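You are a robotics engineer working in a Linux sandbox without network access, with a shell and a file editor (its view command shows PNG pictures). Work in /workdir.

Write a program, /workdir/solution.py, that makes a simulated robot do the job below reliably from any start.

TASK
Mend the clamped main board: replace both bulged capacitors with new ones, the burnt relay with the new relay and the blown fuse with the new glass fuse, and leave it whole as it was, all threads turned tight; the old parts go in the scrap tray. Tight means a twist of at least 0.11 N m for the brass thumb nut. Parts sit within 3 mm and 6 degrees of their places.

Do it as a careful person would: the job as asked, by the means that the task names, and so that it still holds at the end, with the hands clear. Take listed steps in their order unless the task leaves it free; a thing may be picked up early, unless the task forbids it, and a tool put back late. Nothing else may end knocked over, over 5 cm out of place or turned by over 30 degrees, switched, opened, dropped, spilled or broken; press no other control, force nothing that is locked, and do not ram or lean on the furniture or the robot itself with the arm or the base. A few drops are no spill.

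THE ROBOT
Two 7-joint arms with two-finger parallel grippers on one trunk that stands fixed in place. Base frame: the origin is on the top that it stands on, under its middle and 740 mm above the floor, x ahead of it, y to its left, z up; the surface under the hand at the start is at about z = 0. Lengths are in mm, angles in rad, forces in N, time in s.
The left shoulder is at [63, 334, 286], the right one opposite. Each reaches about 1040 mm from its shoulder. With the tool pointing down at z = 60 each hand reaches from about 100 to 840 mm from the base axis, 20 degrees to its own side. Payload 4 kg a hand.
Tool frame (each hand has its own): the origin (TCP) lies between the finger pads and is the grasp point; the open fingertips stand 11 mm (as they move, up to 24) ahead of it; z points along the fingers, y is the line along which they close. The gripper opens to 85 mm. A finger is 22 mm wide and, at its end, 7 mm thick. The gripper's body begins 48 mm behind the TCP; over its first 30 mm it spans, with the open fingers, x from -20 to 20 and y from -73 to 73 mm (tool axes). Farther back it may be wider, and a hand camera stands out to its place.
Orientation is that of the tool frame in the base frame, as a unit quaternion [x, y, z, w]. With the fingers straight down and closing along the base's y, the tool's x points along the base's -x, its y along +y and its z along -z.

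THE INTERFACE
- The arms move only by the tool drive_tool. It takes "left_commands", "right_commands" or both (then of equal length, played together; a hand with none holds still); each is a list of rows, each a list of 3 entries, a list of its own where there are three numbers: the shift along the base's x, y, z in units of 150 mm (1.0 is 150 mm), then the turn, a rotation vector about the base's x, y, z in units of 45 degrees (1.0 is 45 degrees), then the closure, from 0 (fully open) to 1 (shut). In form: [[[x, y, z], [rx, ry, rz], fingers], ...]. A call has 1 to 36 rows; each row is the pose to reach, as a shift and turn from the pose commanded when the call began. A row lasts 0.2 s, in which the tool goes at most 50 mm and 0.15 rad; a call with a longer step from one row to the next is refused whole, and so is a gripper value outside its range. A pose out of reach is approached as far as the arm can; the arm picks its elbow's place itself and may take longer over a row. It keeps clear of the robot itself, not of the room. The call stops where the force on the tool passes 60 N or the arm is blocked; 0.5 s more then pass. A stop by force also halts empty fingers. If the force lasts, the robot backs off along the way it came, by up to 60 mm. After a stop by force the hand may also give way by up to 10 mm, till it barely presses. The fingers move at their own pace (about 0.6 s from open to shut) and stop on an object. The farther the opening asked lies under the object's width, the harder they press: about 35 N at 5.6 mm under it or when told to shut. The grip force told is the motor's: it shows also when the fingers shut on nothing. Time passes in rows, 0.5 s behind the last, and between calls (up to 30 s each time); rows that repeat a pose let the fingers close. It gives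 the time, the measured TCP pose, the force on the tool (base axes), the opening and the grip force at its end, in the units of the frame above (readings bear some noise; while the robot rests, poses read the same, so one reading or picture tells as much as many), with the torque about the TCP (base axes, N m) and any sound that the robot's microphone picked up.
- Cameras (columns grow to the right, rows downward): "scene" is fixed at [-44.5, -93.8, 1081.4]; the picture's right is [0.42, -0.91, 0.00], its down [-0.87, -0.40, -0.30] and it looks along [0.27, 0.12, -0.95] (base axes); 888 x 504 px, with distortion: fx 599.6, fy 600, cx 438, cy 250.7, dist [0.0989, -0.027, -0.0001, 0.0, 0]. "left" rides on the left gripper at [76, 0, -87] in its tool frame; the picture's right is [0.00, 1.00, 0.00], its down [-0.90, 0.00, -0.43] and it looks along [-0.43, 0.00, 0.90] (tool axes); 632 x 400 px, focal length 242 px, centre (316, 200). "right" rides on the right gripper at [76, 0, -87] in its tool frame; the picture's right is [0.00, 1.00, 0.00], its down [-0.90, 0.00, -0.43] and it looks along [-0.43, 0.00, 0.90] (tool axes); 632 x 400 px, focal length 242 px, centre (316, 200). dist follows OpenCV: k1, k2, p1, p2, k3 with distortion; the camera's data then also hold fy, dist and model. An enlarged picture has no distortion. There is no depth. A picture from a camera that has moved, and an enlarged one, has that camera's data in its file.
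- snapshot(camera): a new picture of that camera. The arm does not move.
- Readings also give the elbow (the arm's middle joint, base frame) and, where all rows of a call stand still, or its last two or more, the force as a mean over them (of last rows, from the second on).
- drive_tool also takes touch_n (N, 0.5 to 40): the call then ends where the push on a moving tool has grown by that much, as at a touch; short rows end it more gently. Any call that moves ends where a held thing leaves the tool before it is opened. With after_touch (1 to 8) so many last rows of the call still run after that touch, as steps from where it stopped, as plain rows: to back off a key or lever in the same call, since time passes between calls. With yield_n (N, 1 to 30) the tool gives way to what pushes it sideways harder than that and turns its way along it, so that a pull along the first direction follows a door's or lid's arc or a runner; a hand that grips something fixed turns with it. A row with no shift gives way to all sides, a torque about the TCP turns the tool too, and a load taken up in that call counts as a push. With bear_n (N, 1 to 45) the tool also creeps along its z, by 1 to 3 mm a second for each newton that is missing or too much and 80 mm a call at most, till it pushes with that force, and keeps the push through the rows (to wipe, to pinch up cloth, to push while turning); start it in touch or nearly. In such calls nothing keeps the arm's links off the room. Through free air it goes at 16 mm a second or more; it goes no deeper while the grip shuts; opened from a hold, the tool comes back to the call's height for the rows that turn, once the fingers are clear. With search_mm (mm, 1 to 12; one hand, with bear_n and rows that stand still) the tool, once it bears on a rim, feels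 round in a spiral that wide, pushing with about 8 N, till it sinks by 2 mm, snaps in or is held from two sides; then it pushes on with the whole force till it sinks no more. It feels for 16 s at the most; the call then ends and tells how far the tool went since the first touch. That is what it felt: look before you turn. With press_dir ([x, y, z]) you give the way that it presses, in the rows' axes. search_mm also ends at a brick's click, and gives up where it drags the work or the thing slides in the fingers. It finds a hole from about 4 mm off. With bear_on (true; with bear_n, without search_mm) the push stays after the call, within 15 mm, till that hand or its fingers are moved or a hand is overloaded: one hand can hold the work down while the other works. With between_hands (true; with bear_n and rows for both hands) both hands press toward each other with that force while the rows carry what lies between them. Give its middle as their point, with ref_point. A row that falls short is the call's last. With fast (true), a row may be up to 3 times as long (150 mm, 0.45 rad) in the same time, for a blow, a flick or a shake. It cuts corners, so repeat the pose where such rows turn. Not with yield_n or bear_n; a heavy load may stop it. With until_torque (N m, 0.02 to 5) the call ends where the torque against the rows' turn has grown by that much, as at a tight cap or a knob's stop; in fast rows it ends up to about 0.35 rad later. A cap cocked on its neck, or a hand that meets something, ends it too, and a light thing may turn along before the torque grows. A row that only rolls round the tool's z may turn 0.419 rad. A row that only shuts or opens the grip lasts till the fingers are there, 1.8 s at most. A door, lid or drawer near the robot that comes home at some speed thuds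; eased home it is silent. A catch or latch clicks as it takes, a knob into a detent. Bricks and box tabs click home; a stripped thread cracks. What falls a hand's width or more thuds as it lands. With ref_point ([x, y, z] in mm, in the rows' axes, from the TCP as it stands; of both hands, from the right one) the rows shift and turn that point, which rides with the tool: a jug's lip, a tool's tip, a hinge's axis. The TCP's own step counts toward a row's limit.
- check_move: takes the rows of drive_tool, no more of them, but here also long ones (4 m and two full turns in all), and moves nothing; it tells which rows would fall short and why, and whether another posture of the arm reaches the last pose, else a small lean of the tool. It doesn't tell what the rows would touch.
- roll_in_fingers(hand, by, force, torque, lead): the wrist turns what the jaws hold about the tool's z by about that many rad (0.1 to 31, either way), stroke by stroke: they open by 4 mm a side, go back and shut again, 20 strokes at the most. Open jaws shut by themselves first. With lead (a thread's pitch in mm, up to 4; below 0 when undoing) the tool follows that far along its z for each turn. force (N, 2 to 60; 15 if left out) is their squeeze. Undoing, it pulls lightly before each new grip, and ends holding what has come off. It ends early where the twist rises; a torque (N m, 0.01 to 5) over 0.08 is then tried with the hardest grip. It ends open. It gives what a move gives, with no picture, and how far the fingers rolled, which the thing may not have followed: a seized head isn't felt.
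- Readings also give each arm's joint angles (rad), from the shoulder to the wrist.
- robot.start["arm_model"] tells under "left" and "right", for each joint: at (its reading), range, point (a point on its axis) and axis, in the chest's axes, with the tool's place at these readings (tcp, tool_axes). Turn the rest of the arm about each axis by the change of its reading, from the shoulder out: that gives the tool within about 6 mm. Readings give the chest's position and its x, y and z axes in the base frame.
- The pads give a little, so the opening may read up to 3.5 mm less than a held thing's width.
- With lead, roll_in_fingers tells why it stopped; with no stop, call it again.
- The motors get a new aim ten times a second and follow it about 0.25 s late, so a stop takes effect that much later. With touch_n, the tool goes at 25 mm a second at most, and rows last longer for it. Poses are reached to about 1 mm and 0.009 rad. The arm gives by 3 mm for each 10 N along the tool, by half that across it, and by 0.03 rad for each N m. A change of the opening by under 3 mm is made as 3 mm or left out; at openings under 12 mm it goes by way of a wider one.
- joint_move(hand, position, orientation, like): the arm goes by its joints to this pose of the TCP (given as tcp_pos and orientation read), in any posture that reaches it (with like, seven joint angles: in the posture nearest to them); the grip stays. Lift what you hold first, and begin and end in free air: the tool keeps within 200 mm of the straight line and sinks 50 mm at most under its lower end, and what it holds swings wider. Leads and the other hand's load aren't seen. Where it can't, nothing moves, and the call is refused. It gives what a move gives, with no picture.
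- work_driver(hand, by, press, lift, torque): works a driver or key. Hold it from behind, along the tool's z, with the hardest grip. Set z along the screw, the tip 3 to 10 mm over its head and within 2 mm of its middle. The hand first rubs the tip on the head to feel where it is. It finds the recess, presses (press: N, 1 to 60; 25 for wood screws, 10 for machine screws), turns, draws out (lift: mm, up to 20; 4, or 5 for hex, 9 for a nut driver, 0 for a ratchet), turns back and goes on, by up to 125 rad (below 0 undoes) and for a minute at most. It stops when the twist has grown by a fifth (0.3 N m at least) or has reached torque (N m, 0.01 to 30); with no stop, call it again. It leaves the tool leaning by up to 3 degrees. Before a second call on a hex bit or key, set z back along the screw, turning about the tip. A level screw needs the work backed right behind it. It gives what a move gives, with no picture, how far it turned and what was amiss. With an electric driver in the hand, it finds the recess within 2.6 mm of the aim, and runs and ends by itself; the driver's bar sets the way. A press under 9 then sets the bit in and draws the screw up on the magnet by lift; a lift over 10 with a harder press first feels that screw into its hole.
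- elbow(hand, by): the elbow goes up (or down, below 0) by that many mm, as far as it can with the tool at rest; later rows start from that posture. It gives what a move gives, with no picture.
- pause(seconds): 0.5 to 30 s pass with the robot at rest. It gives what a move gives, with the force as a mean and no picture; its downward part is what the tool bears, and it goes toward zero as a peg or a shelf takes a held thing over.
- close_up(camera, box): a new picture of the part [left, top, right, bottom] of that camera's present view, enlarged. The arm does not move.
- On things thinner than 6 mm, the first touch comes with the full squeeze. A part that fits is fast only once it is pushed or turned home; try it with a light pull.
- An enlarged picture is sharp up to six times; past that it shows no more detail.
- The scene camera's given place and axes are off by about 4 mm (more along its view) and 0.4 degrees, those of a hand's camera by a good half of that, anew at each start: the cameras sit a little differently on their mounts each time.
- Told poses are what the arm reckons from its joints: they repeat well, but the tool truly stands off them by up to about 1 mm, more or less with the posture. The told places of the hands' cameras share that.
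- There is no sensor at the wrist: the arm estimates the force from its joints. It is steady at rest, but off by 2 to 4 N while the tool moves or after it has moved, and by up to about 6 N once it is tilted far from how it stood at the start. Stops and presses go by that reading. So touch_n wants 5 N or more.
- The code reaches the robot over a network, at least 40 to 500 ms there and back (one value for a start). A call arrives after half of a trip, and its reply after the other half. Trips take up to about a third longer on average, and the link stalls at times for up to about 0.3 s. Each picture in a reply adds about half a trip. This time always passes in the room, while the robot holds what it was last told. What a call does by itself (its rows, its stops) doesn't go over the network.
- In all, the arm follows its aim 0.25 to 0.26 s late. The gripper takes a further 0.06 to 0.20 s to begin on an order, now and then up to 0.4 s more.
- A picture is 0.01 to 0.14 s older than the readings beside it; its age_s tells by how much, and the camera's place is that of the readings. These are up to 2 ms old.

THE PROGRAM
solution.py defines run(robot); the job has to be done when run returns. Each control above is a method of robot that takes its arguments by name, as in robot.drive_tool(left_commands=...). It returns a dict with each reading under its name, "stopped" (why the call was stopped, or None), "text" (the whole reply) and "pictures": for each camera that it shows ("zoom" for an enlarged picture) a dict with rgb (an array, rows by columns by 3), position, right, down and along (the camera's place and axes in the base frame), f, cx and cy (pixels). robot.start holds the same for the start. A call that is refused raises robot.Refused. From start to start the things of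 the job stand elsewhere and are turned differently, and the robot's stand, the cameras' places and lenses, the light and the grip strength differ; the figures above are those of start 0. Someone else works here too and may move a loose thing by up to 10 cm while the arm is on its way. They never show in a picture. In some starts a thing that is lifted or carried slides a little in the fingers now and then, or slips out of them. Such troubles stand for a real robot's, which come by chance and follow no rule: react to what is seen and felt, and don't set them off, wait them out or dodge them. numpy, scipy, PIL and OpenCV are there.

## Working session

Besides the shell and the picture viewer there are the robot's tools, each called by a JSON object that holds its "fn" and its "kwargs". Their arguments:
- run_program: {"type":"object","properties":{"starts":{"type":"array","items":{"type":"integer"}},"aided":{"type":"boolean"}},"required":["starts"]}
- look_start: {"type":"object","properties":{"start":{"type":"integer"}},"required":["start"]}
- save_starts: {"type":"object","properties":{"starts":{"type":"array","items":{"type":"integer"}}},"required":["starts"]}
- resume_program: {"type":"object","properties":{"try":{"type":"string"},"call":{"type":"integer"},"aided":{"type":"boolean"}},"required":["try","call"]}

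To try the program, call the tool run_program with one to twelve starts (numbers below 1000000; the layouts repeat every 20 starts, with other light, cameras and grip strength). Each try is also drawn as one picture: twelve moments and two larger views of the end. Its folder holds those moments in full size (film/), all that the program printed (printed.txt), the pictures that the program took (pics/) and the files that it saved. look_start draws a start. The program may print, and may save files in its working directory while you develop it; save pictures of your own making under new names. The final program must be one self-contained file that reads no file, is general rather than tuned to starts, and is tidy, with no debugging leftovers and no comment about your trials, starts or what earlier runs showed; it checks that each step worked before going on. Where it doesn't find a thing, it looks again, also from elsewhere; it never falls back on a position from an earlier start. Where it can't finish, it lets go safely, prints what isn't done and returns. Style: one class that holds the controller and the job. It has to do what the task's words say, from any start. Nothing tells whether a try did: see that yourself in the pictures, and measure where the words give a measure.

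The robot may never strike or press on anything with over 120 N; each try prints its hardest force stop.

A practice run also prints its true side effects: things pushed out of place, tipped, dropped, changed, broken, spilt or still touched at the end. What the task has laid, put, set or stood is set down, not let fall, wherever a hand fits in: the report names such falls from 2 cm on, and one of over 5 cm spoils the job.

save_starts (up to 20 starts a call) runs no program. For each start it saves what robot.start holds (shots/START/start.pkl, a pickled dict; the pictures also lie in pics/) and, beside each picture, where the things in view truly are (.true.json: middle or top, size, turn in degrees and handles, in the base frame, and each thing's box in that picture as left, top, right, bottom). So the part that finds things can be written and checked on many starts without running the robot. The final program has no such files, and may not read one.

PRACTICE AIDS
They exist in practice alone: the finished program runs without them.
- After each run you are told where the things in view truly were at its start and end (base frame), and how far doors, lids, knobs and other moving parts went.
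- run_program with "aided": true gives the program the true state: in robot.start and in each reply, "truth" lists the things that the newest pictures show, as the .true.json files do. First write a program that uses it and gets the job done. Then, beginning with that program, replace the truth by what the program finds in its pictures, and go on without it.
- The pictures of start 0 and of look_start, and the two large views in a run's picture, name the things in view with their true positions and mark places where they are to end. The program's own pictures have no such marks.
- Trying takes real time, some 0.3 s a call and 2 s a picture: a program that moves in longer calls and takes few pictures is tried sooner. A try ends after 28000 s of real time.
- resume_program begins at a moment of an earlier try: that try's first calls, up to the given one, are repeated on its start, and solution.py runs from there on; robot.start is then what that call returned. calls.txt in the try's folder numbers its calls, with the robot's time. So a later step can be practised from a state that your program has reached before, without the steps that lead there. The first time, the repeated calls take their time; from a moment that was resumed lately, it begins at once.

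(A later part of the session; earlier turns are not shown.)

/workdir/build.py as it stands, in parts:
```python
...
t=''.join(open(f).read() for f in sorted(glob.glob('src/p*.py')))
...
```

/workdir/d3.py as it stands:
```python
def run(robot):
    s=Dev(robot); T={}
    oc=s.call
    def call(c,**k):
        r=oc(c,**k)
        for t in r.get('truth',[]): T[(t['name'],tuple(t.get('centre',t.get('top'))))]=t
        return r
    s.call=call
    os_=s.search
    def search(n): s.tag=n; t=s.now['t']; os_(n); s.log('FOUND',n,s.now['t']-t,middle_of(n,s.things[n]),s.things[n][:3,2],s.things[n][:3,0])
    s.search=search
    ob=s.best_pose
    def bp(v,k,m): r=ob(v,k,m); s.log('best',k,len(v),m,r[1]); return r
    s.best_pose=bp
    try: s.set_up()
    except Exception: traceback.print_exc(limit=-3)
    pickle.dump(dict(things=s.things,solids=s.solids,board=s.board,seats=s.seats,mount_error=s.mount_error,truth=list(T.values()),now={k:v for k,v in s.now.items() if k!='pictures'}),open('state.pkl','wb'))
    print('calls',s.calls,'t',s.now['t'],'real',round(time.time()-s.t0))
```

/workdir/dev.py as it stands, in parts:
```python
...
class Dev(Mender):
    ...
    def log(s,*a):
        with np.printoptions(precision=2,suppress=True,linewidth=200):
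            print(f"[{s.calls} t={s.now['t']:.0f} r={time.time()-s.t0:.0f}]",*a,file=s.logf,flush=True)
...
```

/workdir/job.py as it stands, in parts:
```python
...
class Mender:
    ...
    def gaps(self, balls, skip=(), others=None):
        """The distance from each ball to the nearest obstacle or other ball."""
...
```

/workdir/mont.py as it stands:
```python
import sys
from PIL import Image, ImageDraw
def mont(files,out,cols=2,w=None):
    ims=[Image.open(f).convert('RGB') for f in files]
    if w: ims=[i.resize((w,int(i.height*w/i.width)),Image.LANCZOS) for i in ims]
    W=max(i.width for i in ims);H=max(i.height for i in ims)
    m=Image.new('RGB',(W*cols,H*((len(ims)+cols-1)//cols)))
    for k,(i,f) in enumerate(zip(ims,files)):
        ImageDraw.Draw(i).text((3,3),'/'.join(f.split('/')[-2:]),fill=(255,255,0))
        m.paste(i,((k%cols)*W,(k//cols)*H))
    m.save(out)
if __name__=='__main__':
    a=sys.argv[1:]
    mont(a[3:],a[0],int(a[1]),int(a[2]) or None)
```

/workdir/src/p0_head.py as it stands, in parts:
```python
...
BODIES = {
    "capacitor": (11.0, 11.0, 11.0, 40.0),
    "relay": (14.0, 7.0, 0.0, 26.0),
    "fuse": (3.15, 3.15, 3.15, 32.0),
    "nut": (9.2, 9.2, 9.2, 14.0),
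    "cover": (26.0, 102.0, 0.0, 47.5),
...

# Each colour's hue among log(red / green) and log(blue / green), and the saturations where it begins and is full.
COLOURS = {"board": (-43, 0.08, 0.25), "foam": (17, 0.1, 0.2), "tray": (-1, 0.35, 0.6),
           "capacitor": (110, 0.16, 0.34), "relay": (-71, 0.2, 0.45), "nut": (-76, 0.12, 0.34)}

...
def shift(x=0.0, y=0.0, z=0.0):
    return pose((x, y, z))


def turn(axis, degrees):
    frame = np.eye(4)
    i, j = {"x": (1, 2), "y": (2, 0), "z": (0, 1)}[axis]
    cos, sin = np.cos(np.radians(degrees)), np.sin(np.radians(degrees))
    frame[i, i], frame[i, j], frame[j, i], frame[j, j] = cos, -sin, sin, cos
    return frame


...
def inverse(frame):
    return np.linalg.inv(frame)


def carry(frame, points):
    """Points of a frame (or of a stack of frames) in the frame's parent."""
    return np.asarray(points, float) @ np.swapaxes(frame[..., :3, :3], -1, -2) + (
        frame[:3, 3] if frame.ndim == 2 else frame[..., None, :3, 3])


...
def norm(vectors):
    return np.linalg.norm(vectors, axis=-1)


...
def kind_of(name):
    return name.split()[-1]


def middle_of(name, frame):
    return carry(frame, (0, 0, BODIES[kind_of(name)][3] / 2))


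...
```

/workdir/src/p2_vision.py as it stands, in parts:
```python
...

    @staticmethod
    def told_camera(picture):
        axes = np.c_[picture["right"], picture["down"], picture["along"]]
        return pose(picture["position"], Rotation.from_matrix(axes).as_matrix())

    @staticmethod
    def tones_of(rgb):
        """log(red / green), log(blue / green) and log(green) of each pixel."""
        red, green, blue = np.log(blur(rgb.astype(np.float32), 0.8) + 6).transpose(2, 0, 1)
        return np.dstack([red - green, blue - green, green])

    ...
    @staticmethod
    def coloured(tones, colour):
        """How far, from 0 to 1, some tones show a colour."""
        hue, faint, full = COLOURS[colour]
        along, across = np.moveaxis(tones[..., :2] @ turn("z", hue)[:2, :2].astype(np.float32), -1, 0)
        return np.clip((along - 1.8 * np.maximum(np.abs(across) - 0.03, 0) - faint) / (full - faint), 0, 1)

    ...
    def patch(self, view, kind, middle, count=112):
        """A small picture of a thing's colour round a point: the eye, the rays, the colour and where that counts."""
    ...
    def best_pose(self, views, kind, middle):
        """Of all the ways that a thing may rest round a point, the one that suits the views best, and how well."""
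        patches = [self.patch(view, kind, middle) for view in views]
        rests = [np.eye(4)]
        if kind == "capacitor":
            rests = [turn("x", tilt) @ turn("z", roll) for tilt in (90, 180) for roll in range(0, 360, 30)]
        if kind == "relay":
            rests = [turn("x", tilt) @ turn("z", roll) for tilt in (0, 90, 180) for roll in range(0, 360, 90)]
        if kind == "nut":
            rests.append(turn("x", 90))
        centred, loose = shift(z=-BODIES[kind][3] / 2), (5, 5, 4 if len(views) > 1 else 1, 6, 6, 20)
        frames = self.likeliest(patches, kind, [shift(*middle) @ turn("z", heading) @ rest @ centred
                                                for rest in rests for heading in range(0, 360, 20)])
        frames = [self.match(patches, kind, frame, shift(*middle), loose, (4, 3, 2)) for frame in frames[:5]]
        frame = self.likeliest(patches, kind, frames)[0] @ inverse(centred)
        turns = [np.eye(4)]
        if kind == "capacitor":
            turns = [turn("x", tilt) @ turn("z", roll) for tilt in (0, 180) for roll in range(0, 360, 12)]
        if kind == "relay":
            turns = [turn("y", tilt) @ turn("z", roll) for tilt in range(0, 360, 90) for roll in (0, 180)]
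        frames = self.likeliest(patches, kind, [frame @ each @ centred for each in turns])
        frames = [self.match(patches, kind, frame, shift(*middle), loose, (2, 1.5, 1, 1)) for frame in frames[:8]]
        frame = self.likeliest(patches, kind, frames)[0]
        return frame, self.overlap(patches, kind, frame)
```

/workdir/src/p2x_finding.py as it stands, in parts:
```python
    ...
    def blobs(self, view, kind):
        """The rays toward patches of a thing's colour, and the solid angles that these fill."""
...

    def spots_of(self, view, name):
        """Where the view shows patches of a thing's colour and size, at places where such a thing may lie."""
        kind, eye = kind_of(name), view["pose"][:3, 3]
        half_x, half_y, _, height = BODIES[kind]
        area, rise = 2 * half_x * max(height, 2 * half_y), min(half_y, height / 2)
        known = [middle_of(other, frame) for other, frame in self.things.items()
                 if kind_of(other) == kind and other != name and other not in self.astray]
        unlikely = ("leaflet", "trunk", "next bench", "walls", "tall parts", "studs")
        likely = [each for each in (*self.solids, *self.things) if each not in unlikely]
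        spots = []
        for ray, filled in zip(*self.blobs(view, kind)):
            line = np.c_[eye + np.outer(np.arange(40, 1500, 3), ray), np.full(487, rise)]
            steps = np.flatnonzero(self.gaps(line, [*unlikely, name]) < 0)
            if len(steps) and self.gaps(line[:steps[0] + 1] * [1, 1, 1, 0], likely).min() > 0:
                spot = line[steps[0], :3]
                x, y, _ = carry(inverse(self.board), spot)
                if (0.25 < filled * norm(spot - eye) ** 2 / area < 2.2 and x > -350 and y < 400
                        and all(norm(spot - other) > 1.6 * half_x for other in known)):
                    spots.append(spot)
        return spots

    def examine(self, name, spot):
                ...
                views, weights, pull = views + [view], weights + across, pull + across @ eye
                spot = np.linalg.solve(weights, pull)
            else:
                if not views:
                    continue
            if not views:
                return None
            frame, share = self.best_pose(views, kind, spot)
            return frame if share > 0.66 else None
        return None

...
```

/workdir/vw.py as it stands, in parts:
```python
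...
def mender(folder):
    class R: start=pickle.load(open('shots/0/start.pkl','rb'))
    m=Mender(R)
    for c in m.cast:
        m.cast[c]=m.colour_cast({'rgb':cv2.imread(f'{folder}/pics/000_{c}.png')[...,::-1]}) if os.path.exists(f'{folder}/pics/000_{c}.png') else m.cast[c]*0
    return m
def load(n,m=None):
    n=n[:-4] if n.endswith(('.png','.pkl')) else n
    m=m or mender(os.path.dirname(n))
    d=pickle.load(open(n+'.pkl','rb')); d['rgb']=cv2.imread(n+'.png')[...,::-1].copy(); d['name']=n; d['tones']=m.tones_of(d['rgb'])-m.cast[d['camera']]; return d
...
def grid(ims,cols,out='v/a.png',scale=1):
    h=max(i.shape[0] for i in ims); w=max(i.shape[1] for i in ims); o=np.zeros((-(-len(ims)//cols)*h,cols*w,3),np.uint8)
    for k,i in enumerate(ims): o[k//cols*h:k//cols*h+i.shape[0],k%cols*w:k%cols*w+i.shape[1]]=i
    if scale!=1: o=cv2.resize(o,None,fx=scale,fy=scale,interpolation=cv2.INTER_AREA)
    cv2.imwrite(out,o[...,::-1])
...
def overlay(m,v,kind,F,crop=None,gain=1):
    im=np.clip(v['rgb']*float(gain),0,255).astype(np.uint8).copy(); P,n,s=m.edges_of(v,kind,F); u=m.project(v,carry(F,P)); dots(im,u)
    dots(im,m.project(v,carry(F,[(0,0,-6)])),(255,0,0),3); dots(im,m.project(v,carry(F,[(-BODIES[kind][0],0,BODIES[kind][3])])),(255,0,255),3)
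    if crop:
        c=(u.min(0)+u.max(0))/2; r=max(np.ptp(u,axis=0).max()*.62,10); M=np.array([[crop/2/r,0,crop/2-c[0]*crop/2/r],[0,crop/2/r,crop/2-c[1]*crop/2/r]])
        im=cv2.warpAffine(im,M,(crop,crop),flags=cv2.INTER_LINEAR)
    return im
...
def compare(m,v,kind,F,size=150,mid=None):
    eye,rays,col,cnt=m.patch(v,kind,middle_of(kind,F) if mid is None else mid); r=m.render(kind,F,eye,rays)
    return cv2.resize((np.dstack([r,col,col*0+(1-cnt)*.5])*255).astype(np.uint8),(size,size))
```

```bash
cd /workdir && cat runs/004_start0/calls.txt | head -12; grep -n -B6 -A10 roll_in runs/004_start0/solution.py | tail -30; cut -c1-420 runs/004_start0/printed.txt | head -20; cat fake.py
```

```text
1 2.4 s drive_tool
2 2.5 s snapshot
3 5.0 s drive_tool
4 5.1 s snapshot
5 5.3 s close_up
6 78.4 s roll_in_fingers
7 78.5 s close_up
8 78.7 s snapshot
58-    h='right'
59-    b.move(h,[240,-59,140],g=0.6)
60-    pic=b.snap(h,'n0')
61-    b.move(h,[240,-59,99],step=20,touch_n=8,show=True)
62-    pic=b.snap(h,'n1')
63-    b.zoom(h,[216,170,416,300],'n1z')
64:    r=robot.roll_in_fingers(hand=h,by=-31,force=30,lead=-1.0,torque=0.3); print(r['text']); b.last=r; b.sync(h)
65-    b.zoom(h,[216,170,416,300],'n2z')
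66-    print([t for t in r.get('truth',[]) if 'nut' in t['name']])
67-    b.snap('scene','s1')
right t 2.4 cmd [240. -59. 140.] at [239.4, -59.4, 140.3] F [-0.5, 1.4, -1.1] T [-0.18, -0.01, 0.02] op 34.5 0.0 stop None pics []
right t 5.0 cmd [240. -59.  99.] at [240.6, -58.5, 106.1] F [-1.9, 2.5, 0.1] T [-0.48, -0.09, 0.05] op 34.5 0.0 stop stopped in row 3 (right hand): the force on the tool changed by as much as was asked; the commanded pose now lies on the row's line, as far along as the tool got pics []
t: 5.0
left_tcp_pos: [481.6, 391.2, 361.8]
left_orientation: [-0.001, 1.0, 0.001, 0.0]
left_wrist_force: [0.0, 0.0, 0.0]
left_wrist_torque: [0.02, 0.0, -0.01]
left_opening: 85.3
left_gripper_force: 0.0
left_joint angles: [0.606, 0.403, 1.161, 1.391, -0.367, 1.58, -2.625]
left_elbow: [204.9, 241.2, 671.0]
right_tcp_pos: [240.6, -58.5, 106.1]
right_orientation: [0.0, 1.0, 0.0, -0.001]
right_wrist_force: [-1.9, 2.5, 0.1]
right_wrist_torque: [-0.48, -0.09, 0.05]
right_opening: 34.5
right_gripper_force: 0.0
right_joint angles: [0.642, 0.414, -0.436, 2.175, 0.298, 0.609, 1.848]
right_elbow: [197.0, -234.9, 672.1]
right joints allow a turn about the tool's z of: [6.283, -2.269]
"""offline kinematic stand-in for checking the planner"""
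import pickle,json,sys,time,numpy as np,importlib
import job; from job import *
def truth(s):
    out={}
    for c in ['scene','left','right']:
        for t in json.load(open(f'shots/{s}/pics/000_{c}.true.json'))['things']:
            out[(t['name'],tuple(t.get('centre',t.get('top'))))]=t
    if s==12:
        for t in truth(32): out[(t['name'],tuple(t.get('centre',t.get('top'))))]=t
    return list(out.values())
class Fake:
    class Refused(Exception): pass
    def __init__(f,s):
        f.start=pickle.load(open(f'shots/{s}/start.pkl','rb')); f.q={h:np.array(f.start[h+'_joint angles']) for h in OTHER}; f.op={h:85. for h in OTHER}; f.t=0; f.want=0; f.n=0; f.low=[]
    def reply(f):
        r={'stopped':None,'text':'heard: snap','t':f.t}; f.n+=1
        for h in OTHER:
            T=f.m.forward(h,f.q[h][None])[0][0]
            r.update({h+'_tcp_pos':T[:3,3].tolist(),h+'_orientation':Rotation.from_matrix(T[:3,:3]).as_quat().tolist(),h+'_joint angles':f.q[h].tolist(),h+'_opening':f.op[h],h+'_wrist_force':[0,0,0]})
        return r
    def joint_move(f,hand,position,orientation,like):
        f.t+=0.8+np.abs(f.q[hand]-like).max()/.35; f.q[hand]=np.array(like); return f.reply()
    def drive_tool(f,left_commands=None,right_commands=None,**kw):
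        h=LEFT if left_commands else RIGHT; rows=left_commands or right_commands
        T=f.m.forward(h,f.q[h][None])[0][0]
        for d,r,c in rows:
            G=pose(T[:3,3]+np.array(d)*150,Rotation.from_rotvec(np.array(r)*np.pi/4).as_matrix()@T[:3,:3])
            q,e=f.m.converge(h,f.q[h][None],G[None],4); f.q[h]=q[0]
            if e[0]<0.03: print('   !! poor ease',h,e,q.round(2))
        w=85*(1-c); f.op[h]=w if w>0 else (f.op[h] if f.m.held[h] else f.want); f.t+=.2*len(rows)+.7
        return f.reply()
def leaflet_solid(c,yaw):
    F=shift(c[0],c[1])@turn('z',yaw+90)@shift(x=-96.5)
    return [solid(F@turn('y',27),0,8,-210,210,0,298),solid(F,60,193,-210,210,0,110)]
class Sim(Mender):
    def close_on(s,hand,name,frame,width): s.robot.want=width-1.5; return super().close_on(hand,name,frame,width)
    def glance(s,hand,name): return True
    def measure_hold(s,hand): pass
    def sight_in_hand(s,looker,holder): return s.tool(holder)@s.held[holder][1]
    def tray_spots(s,hand): return [(0,carry(s.tray,(x,y,4))) for x,y in ((-30,-15),(30,-15))]
    def setup(s,n,rng):
        tr=truth(n); g=lambda k:[t for t in tr if t['name']==k]
        c=g('shield cover')[0]['centre']; s.furnish(shift(c[0],c[1])); B=s.board
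        L=g('main board leaflet')[0]; s.solids['leaflet']=leaflet_solid(L['centre'],L['yaw'])
        s.tray=B@shift(130,250)
        s.solids['tray']=[solid(s.tray,*b) for b in [(-75,75,-60,60,0,4),(-75,-71,-60,60,0,28),(71,75,-60,60,0,28),(-75,75,-60,-56,0,28),(-75,75,56,60,0,28)]]
        s.solids['foam']=[solid(B,-69,148,-289,-236,0,20)]
        s.things['new fuse']=B@shift(-46,-260,31)@turn('x',90)@shift(z=-16)
        s.news=[]
        for nm,t in list(zip(['first new capacitor','second new capacitor'],g('filter capacitor')))+[('new relay',t) for t in g('relay')]:
            h=BODIES[kind_of(nm)][3]
            a=t['yaw']+180
            s.things[nm]=shift(*t['centre'])@turn('z',a)@turn('y',90)@turn('z',90 if 'relay' in nm else rng.uniform(0,360))@shift(z=-h/2+3); s.news.append(nm)
def trial(n,seed=0):
    f=Fake(n); m=Sim(f); f.m=m; m.now.update(f.reply()); m.setup(n,np.random.default_rng(seed+n*100)); log=[]
    def step(tag,fn):
        t0=time.time(); t=f.t
        try: fn(); log.append(f'{tag}:{f.t-t:.0f}/{time.time()-t0:.0f}')
        except RuntimeError as e: log.append(f'{tag}:FAIL({e})'); m.held={LEFT:None,RIGHT:None}
    def out(name):
        k=kind_of(name); m.take(RIGHT,name,lambda fr:m.top_grips(name,fr,TOP_GRIP[k]),2*BODIES[k][0]); m.scrap(RIGHT)
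    def ins(name,seat):
        m.fetch(name); m.work_with(RIGHT); m.put(RIGHT,[(0,m.seats[seat])])
    step('n1',lambda:m.take_nut_off('left nut')); step('n2',lambda:m.take_nut_off('right nut')); step('cv',m.take_cover_off)
    for nm,seat in zip(['first new capacitor','second new capacitor','new relay'],['left capacitor','right capacitor','relay']):
        step('out',lambda:out(seat))
        if nm in m.things: step('in',lambda:ins(nm,seat))
    def fo():
        for h in (LEFT,RIGHT):
            if m.can_take(h,'fuse',m.fuse_grips(m.things['fuse']),15,['clips']): break
        log.append(h[0]); m.take(h,'fuse',m.fuse_grips,6.3,['clips']); m.scrap(h)
    def fi():
        for h in (LEFT,RIGHT):
            if m.can_take(h,'fuse',m.fuse_grips(m.seats['fuse']),15,['clips']) and m.can_take(h,'new fuse',m.fuse_grips(m.things['new fuse']),15): break
        log.append(h[0]); m.take(h,'new fuse',m.fuse_grips,6.3); S=m.seats['fuse']; c=shift(*middle_of('fuse',S))
        F=m.tool(h)@m.held[h][1]; F=shift(*(middle_of('fuse',S)-middle_of('fuse',F)))@F
        m.put(h,[(0,c@turn('z',a)@inverse(c)@F) for a in (0,180)],['clips'])
    step('fo',fo); step('fi',fi)
    print(n,f'T={f.t:.0f} calls={f.n}',' '.join(log),flush=True)
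if __name__=='__main__':
    for n in sys.argv[1:]: trial(int(n))
```

```bash
cd /workdir && cat > ed.py <<'E'
import sys
def sub(f,a,b,n=1):
    f='src/'+f; t=open(f).read()
    assert t.count(a)>=1,(f,a[:60],'missing')
    assert n==0 or t.count(a)==n,(f,a[:60],t.count(a))
    open(f,'w').write(t.replace(a,b))
import re
def method(f,name,new):
    """replace (or delete if new=='') a method of the class"""
    f='src/'+f; t=open(f).read()
    m=re.search(r'\n(    @staticmethod\n)?    def '+name+r'\(.*?(?=\n\n    (@staticmethod|def |# ---)|\n*\Z)',t,re.S)
    assert m,(f,name)
    open(f,'w').write(t[:m.start()]+('\n'+new.strip('\n') if new else '')+t[m.end()+(0 if new else 1):])
def after(f,name,new):
    f='src/'+f; t=open(f).read()
    m=re.search(r'\n(    @staticmethod\n)?    def '+name+r'\(.*?(?=\n\n    (@staticmethod|def |# ---)|\n*\Z)',t,re.S)
    assert m,(f,name)
    open(f,'w').write(t[:m.end()]+'\n\n'+new.strip('\n')+t[m.end():])
E
cat > e1.py <<'E'
from ed import *
sub('p0_head.py','''# Each colour's hue among log(red / green) and log(blue / green), and the saturations where it begins and is full.
COLOURS = {"board": (-43, 0.08, 0.25), "foam": (17, 0.1, 0.2), "tray": (-1, 0.35, 0.6),
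           "capacitor": (110, 0.16, 0.34), "relay": (-71, 0.2, 0.45), "nut": (-76, 0.12, 0.34)}''',
'''# Each colour's hue among log(red / green) and log(blue / green), the hue's spread, the saturations where the colour
# begins and is full, and the share of these that glare takes away.
COLOURS = {"board": (-43, 0, 0.08, 0.25, 0), "foam": (17, 0, 0.1, 0.2, 0), "tray": (-1, 0, 0.35, 0.6, 0.3),
           "capacitor": (110, 0, 0.16, 0.34, 0), "relay": (-75, 8, 0.2, 0.45, 0.55), "nut": (-76, 3, 0.12, 0.34, 0.3)}''')
method('p2_vision.py','coloured','''
    @staticmethod
    def coloured(tones, colour):
        """How far, from 0 to 1, some tones show a colour."""
        hue, spread, faint, full, washed = COLOURS[colour]
        along, across = np.moveaxis(tones[..., :2] @ turn("z", hue)[:2, :2].astype(np.float32), -1, 0)
        along = along - (1.8 + spread / 8) * np.maximum(np.abs(across) - 0.03 - along * spread / 57, 0)
        along /= 1 - washed * np.clip((tones[..., 2] - 5.3) / 0.2, 0, 1)
        return np.clip((along - faint) / (full - faint), 0, 1)
''')
method('p2x_finding.py','spots_of','''
    def lookalikes(self, name):
        """The middle and the size of each other thing that has this one's colour and lies at a known place."""
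        hue = COLOURS[kind_of(name)][0]
        return [(middle_of(other, frame), max(BODIES[kind_of(other)][0], BODIES[kind_of(other)][3] / 2))
                for other, frame in self.things.items() if other != name and other not in self.astray
                and kind_of(other) in COLOURS and abs(COLOURS[kind_of(other)][0] - hue) < 25]

    def spots_of(self, view, name):
        """Where the view shows patches of a thing's colour and size, at places where such a thing may lie."""
        kind, eye = kind_of(name), view["pose"][:3, 3]
        half_x, half_y, _, height = BODIES[kind]
        area, rise = 2 * half_x * max(height, 2 * half_y), min(half_y, height / 2)
        unlikely = ("leaflet", "trunk", "next bench", "walls", "tall parts", "studs")
        likely = [each for each in (*self.solids, *self.things) if each not in unlikely]
        spots = []
        for ray, filled in zip(*self.blobs(view, kind)):
            line = np.c_[eye + np.outer(np.arange(40, 1500, 3), ray), np.full(487, rise)]
            steps = np.flatnonzero(self.gaps(line, [*unlikely, name]) < 0)
            if len(steps) and self.gaps(line[:steps[0] + 1] * [1, 1, 1, 0], likely).min() > -12:
                spot = line[steps[0], :3]
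                x, y, _ = carry(inverse(self.board), spot)
                known = any(norm(np.cross(ray, middle - eye)) < size + 2 and norm(middle - spot) < 2 * size + rise
                            for middle, size in self.lookalikes(name))
                if 0.25 < filled * norm(spot - eye) ** 2 / area < 2.2 and x > -350 and y < 400 and not known:
                    spots.append(spot)
        return spots
''')
sub('p2x_finding.py','''            return frame if share > 0.66 else None''','''            known = any(norm(middle_of(name, frame) - middle) < 0.7 * size for middle, size in self.lookalikes(name))
            return frame if share > (0.78 if large else 0.62) and not known else None''')
sub('p2_vision.py','''        patches = [self.patch(view, kind, middle) for view in views]
        rests = [np.eye(4)]
        if kind == "capacitor":
            rests = [turn("x", tilt) @ turn("z", roll) for tilt in (90, 180) for roll in range(0, 360, 30)]''','''        patches = [self.patch(view, kind, middle) for view in views]
        rests, loose = [np.eye(4)], (5, 5, 4 if len(views) > 1 else 1, 6, 6, 20)
        if kind in ("tray", "foam"):
            middle, loose = np.array([*middle[:2], BODIES[kind][3] / 2]), (15, 15, 0.02, 0.02, 0.02, 20)
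        if kind == "capacitor":
            rests = [turn("x", tilt) @ turn("z", roll) for tilt in (90, 180) for roll in range(0, 360, 30)]''')
sub('p2_vision.py','''        centred, loose = shift(z=-BODIES[kind][3] / 2), (5, 5, 4 if len(views) > 1 else 1, 6, 6, 20)
''','''        centred = shift(z=-BODIES[kind][3] / 2)
''')
E
python3 e1.py && python3 build.py dev.py d3.py && cat > t1.py <<'E'
from vw import *
def bp(run,ns,kind,mid):
    f='runs/013_start'+run; m=mender(f); V=[load(glob.glob(f+f'/v{n:03d}*.png')[0],m) for n in ns]
    F,sh=m.best_pose(V,kind,np.array(mid,float)); print(run,kind,middle_of(kind,F),F[:3,2],F[:3,0],round(sh,2))
    return [overlay(m,v,kind,F,150) for v in V]+[compare(m,v,kind,F) for v in V]
ims=bp('209',[65,66,67],'relay',(79.9,24.8,.4))
ims+=bp('209',[18],'tray',(315.5,281,10.8))+bp('209',[22],'foam',(314,282,10.4))
import re
for r in ('200','202'):
    L=open(f'runs/013_start{r}/log.txt').read().split('\n'); pics=[]
    for l in L:
        if ' pic ' in l: pics.append(int(l.split('pic v')[1][:3]))
        if ' best ' in l and 'capa' not in l:
            k,n=l.split(' best ')[1].split()[:2]; mid=[float(x) for x in l.split('[')[2].split(']')[0].split()]
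            o=bp(r,pics[-int(n):],k,mid)
            if k=='relay' or mid[1]<0: ims+=o
grid(ims,10)
E
OMP_NUM_THREADS=1 python3 t1.py
```

```text
209 relay [81.29 23.9   7.68] [-0.33  0.94 -0.05] [0.94 0.33 0.07] 0.91
209 tray [318.99 279.82  14.  ] [ 0. -0.  1.] [ 1.  0. -0.] 0.94
209 foam [335.52 266.46  10.  ] [ 0. -0.  1.] [-0.82  0.57  0.  ] 0.59
200 tray [372.64 279.    13.99] [0. 0. 1.] [ 1. -0. -0.] 0.95
200 foam [378.28 276.69   9.99] [ 0. -0.  1.] [-0.82  0.57  0.  ] 0.56
200 foam [ 278.27 -230.42   10.  ] [0. 0. 1.] [ 1.  0. -0.] 0.92
200 relay [ 197.27 -134.87    8.58] [ 0.39 -0.92 -0.09] [-0.91 -0.38 -0.14] 0.68
202 tray [319.95 331.9   13.99] [0. 0. 1.] [ 1.  0. -0.] 0.96
202 foam [322.72 330.02   9.99] [ 0. -0.  1.] [-0.83  0.56  0.  ] 0.57
202 foam [ 227.17 -178.62   10.  ] [ 0. -0.  1.] [ 1. -0. -0.] 0.92
202 relay [ 98.36 -57.14   7.8 ] [-0.33  0.94 -0.06] [ 0.94  0.32 -0.14] 0.87
```

View /workdir/v/a.png

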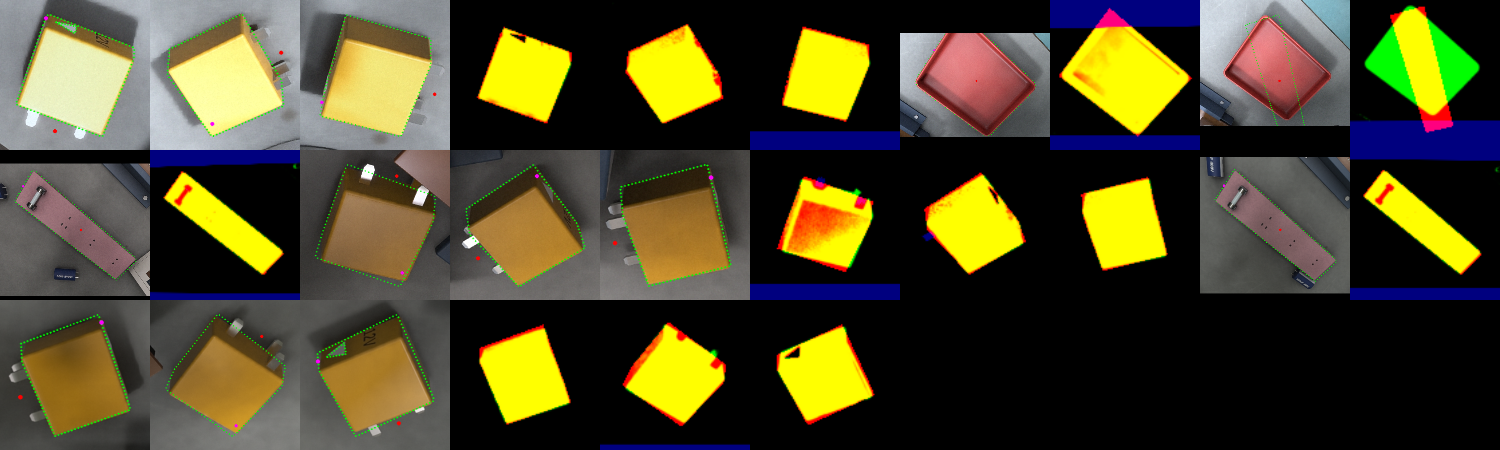

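```bash
cd /workdir && ls runs/011_start102/*.png | xargs -n1 basename | tr '\n' ' '; ls runs/011_start107/*.png | xargs -n1 basename | tr '\n' ' '
```

```text
film.png v001_cal_right.png v002_cal_right.png v003_cal_right.png v004_survey.png v005_scene.png v006_part_capacitor.png v007_part_capacitor.png v008_part_relay.png v009_hold_left_nut.png v010_hold_right_nut.png v011_glance_cover.png v012_hold_cover.png v013_hold_cover.png v014_open.png film.png v001_cal_left.png v002_cal_left.png v003_cal_left.png v004_cal_right.png v005_cal_right.png v006_cal_right.png v007_survey.png v008_scene.png v009_part_capacitor.png v010_part_capacitor.png v011_part_relay.png v012_hold_left_nut.png v013_glance_cover.png v014_hold_cover.png 
```

```bash
cd /workdir && ls runs/011_*/v*open*.png; python3 mont.py v/a.png 3 520 runs/011_*/v*open*.png runs/011_start102/v009*.png runs/011_start102/v012*.png runs/011_start102/v011*.png
```

```text
runs/011_start102/v014_open.png
runs/011_start106/v017_open.png
runs/011_start109/v014_open.png
runs/011_start113/v018_open.png
runs/011_start116/v018_open.png
```

View /workdir/v/a.png

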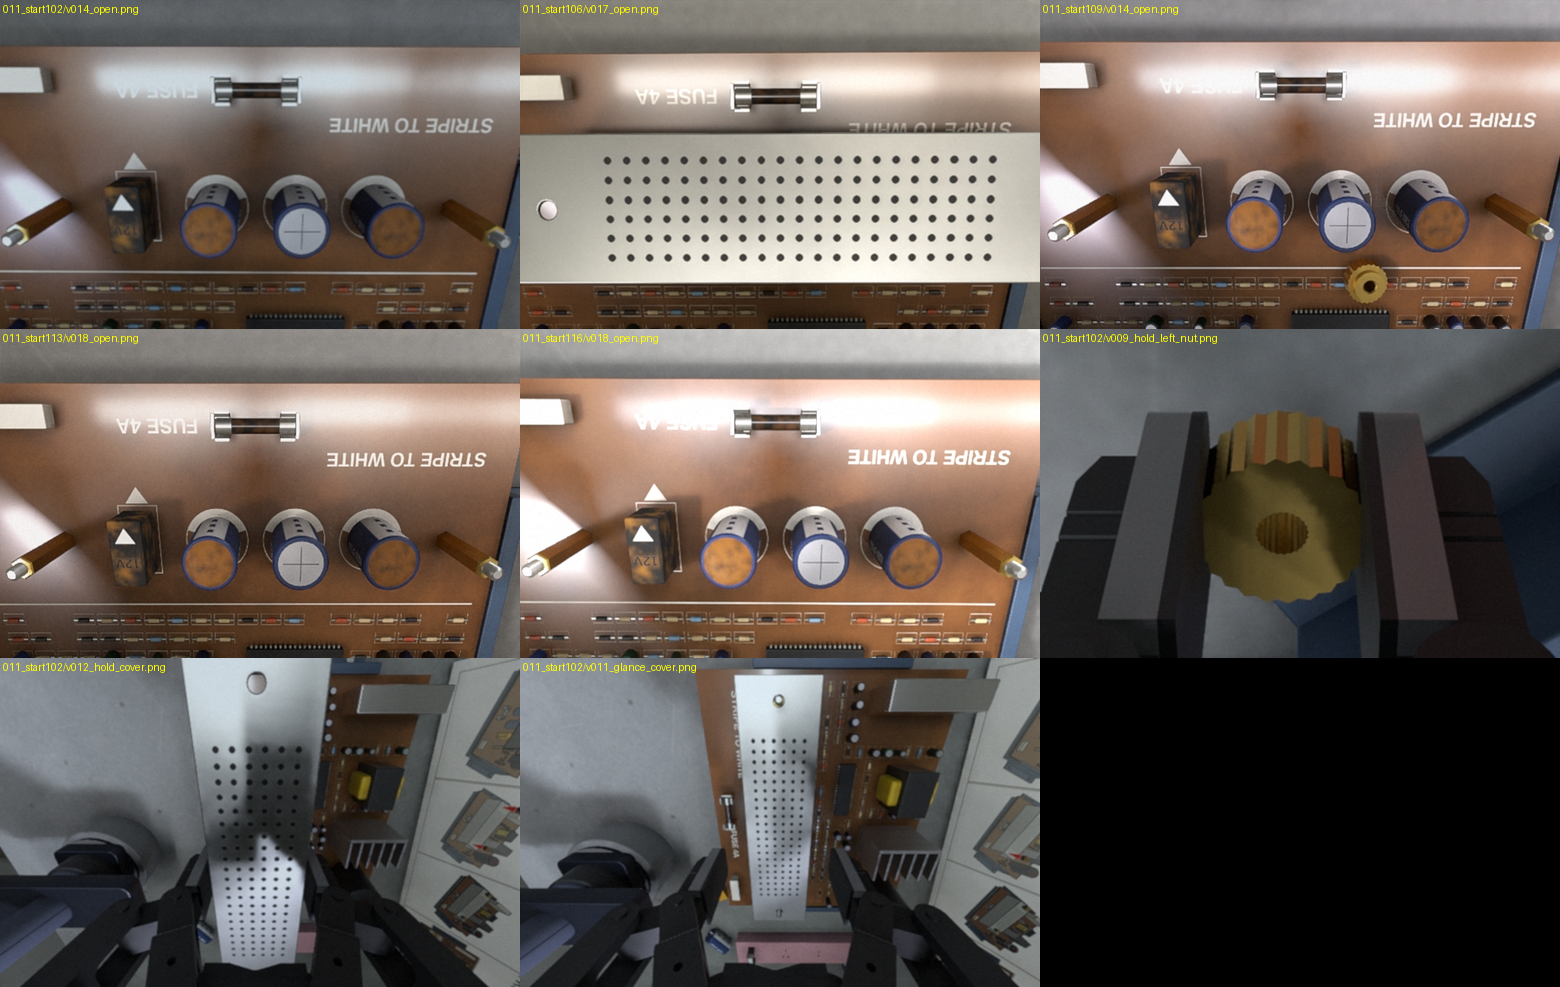

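```bash
cd /workdir && cat > t1.py <<'E'
from vw import *
ims=[]
v=load('runs/011_start109/v014_open'); ims.append(cv2.resize(v['rgb'][300:390,352:442],(400,400),interpolation=cv2.INTER_CUBIC))
for f in sorted(glob.glob('runs/013_start209/v04[0-9]*.png'))[:6]:
    v=load(f); ims.append(cv2.resize(v['rgb'][:,116:516],(400,400)))
for f in sorted(glob.glob('runs/011_start113/v01[3-8]*.png')): print(f)
v=load('runs/011_start113/v015*'.replace('v015*',os.path.basename(glob.glob('runs/011_start113/v015*.png')[0]))); ims.append(v['rgb'][:,116:516])
grid(ims,4)
E
python3 t1.py
```

```text
runs/011_start113/v013_hold_left_nut.png
runs/011_start113/v014_hold_right_nut.png
runs/011_start113/v015_glance_cover.png
runs/011_start113/v016_hold_cover.png
runs/011_start113/v017_hold_cover.png
runs/011_start113/v018_open.png
```

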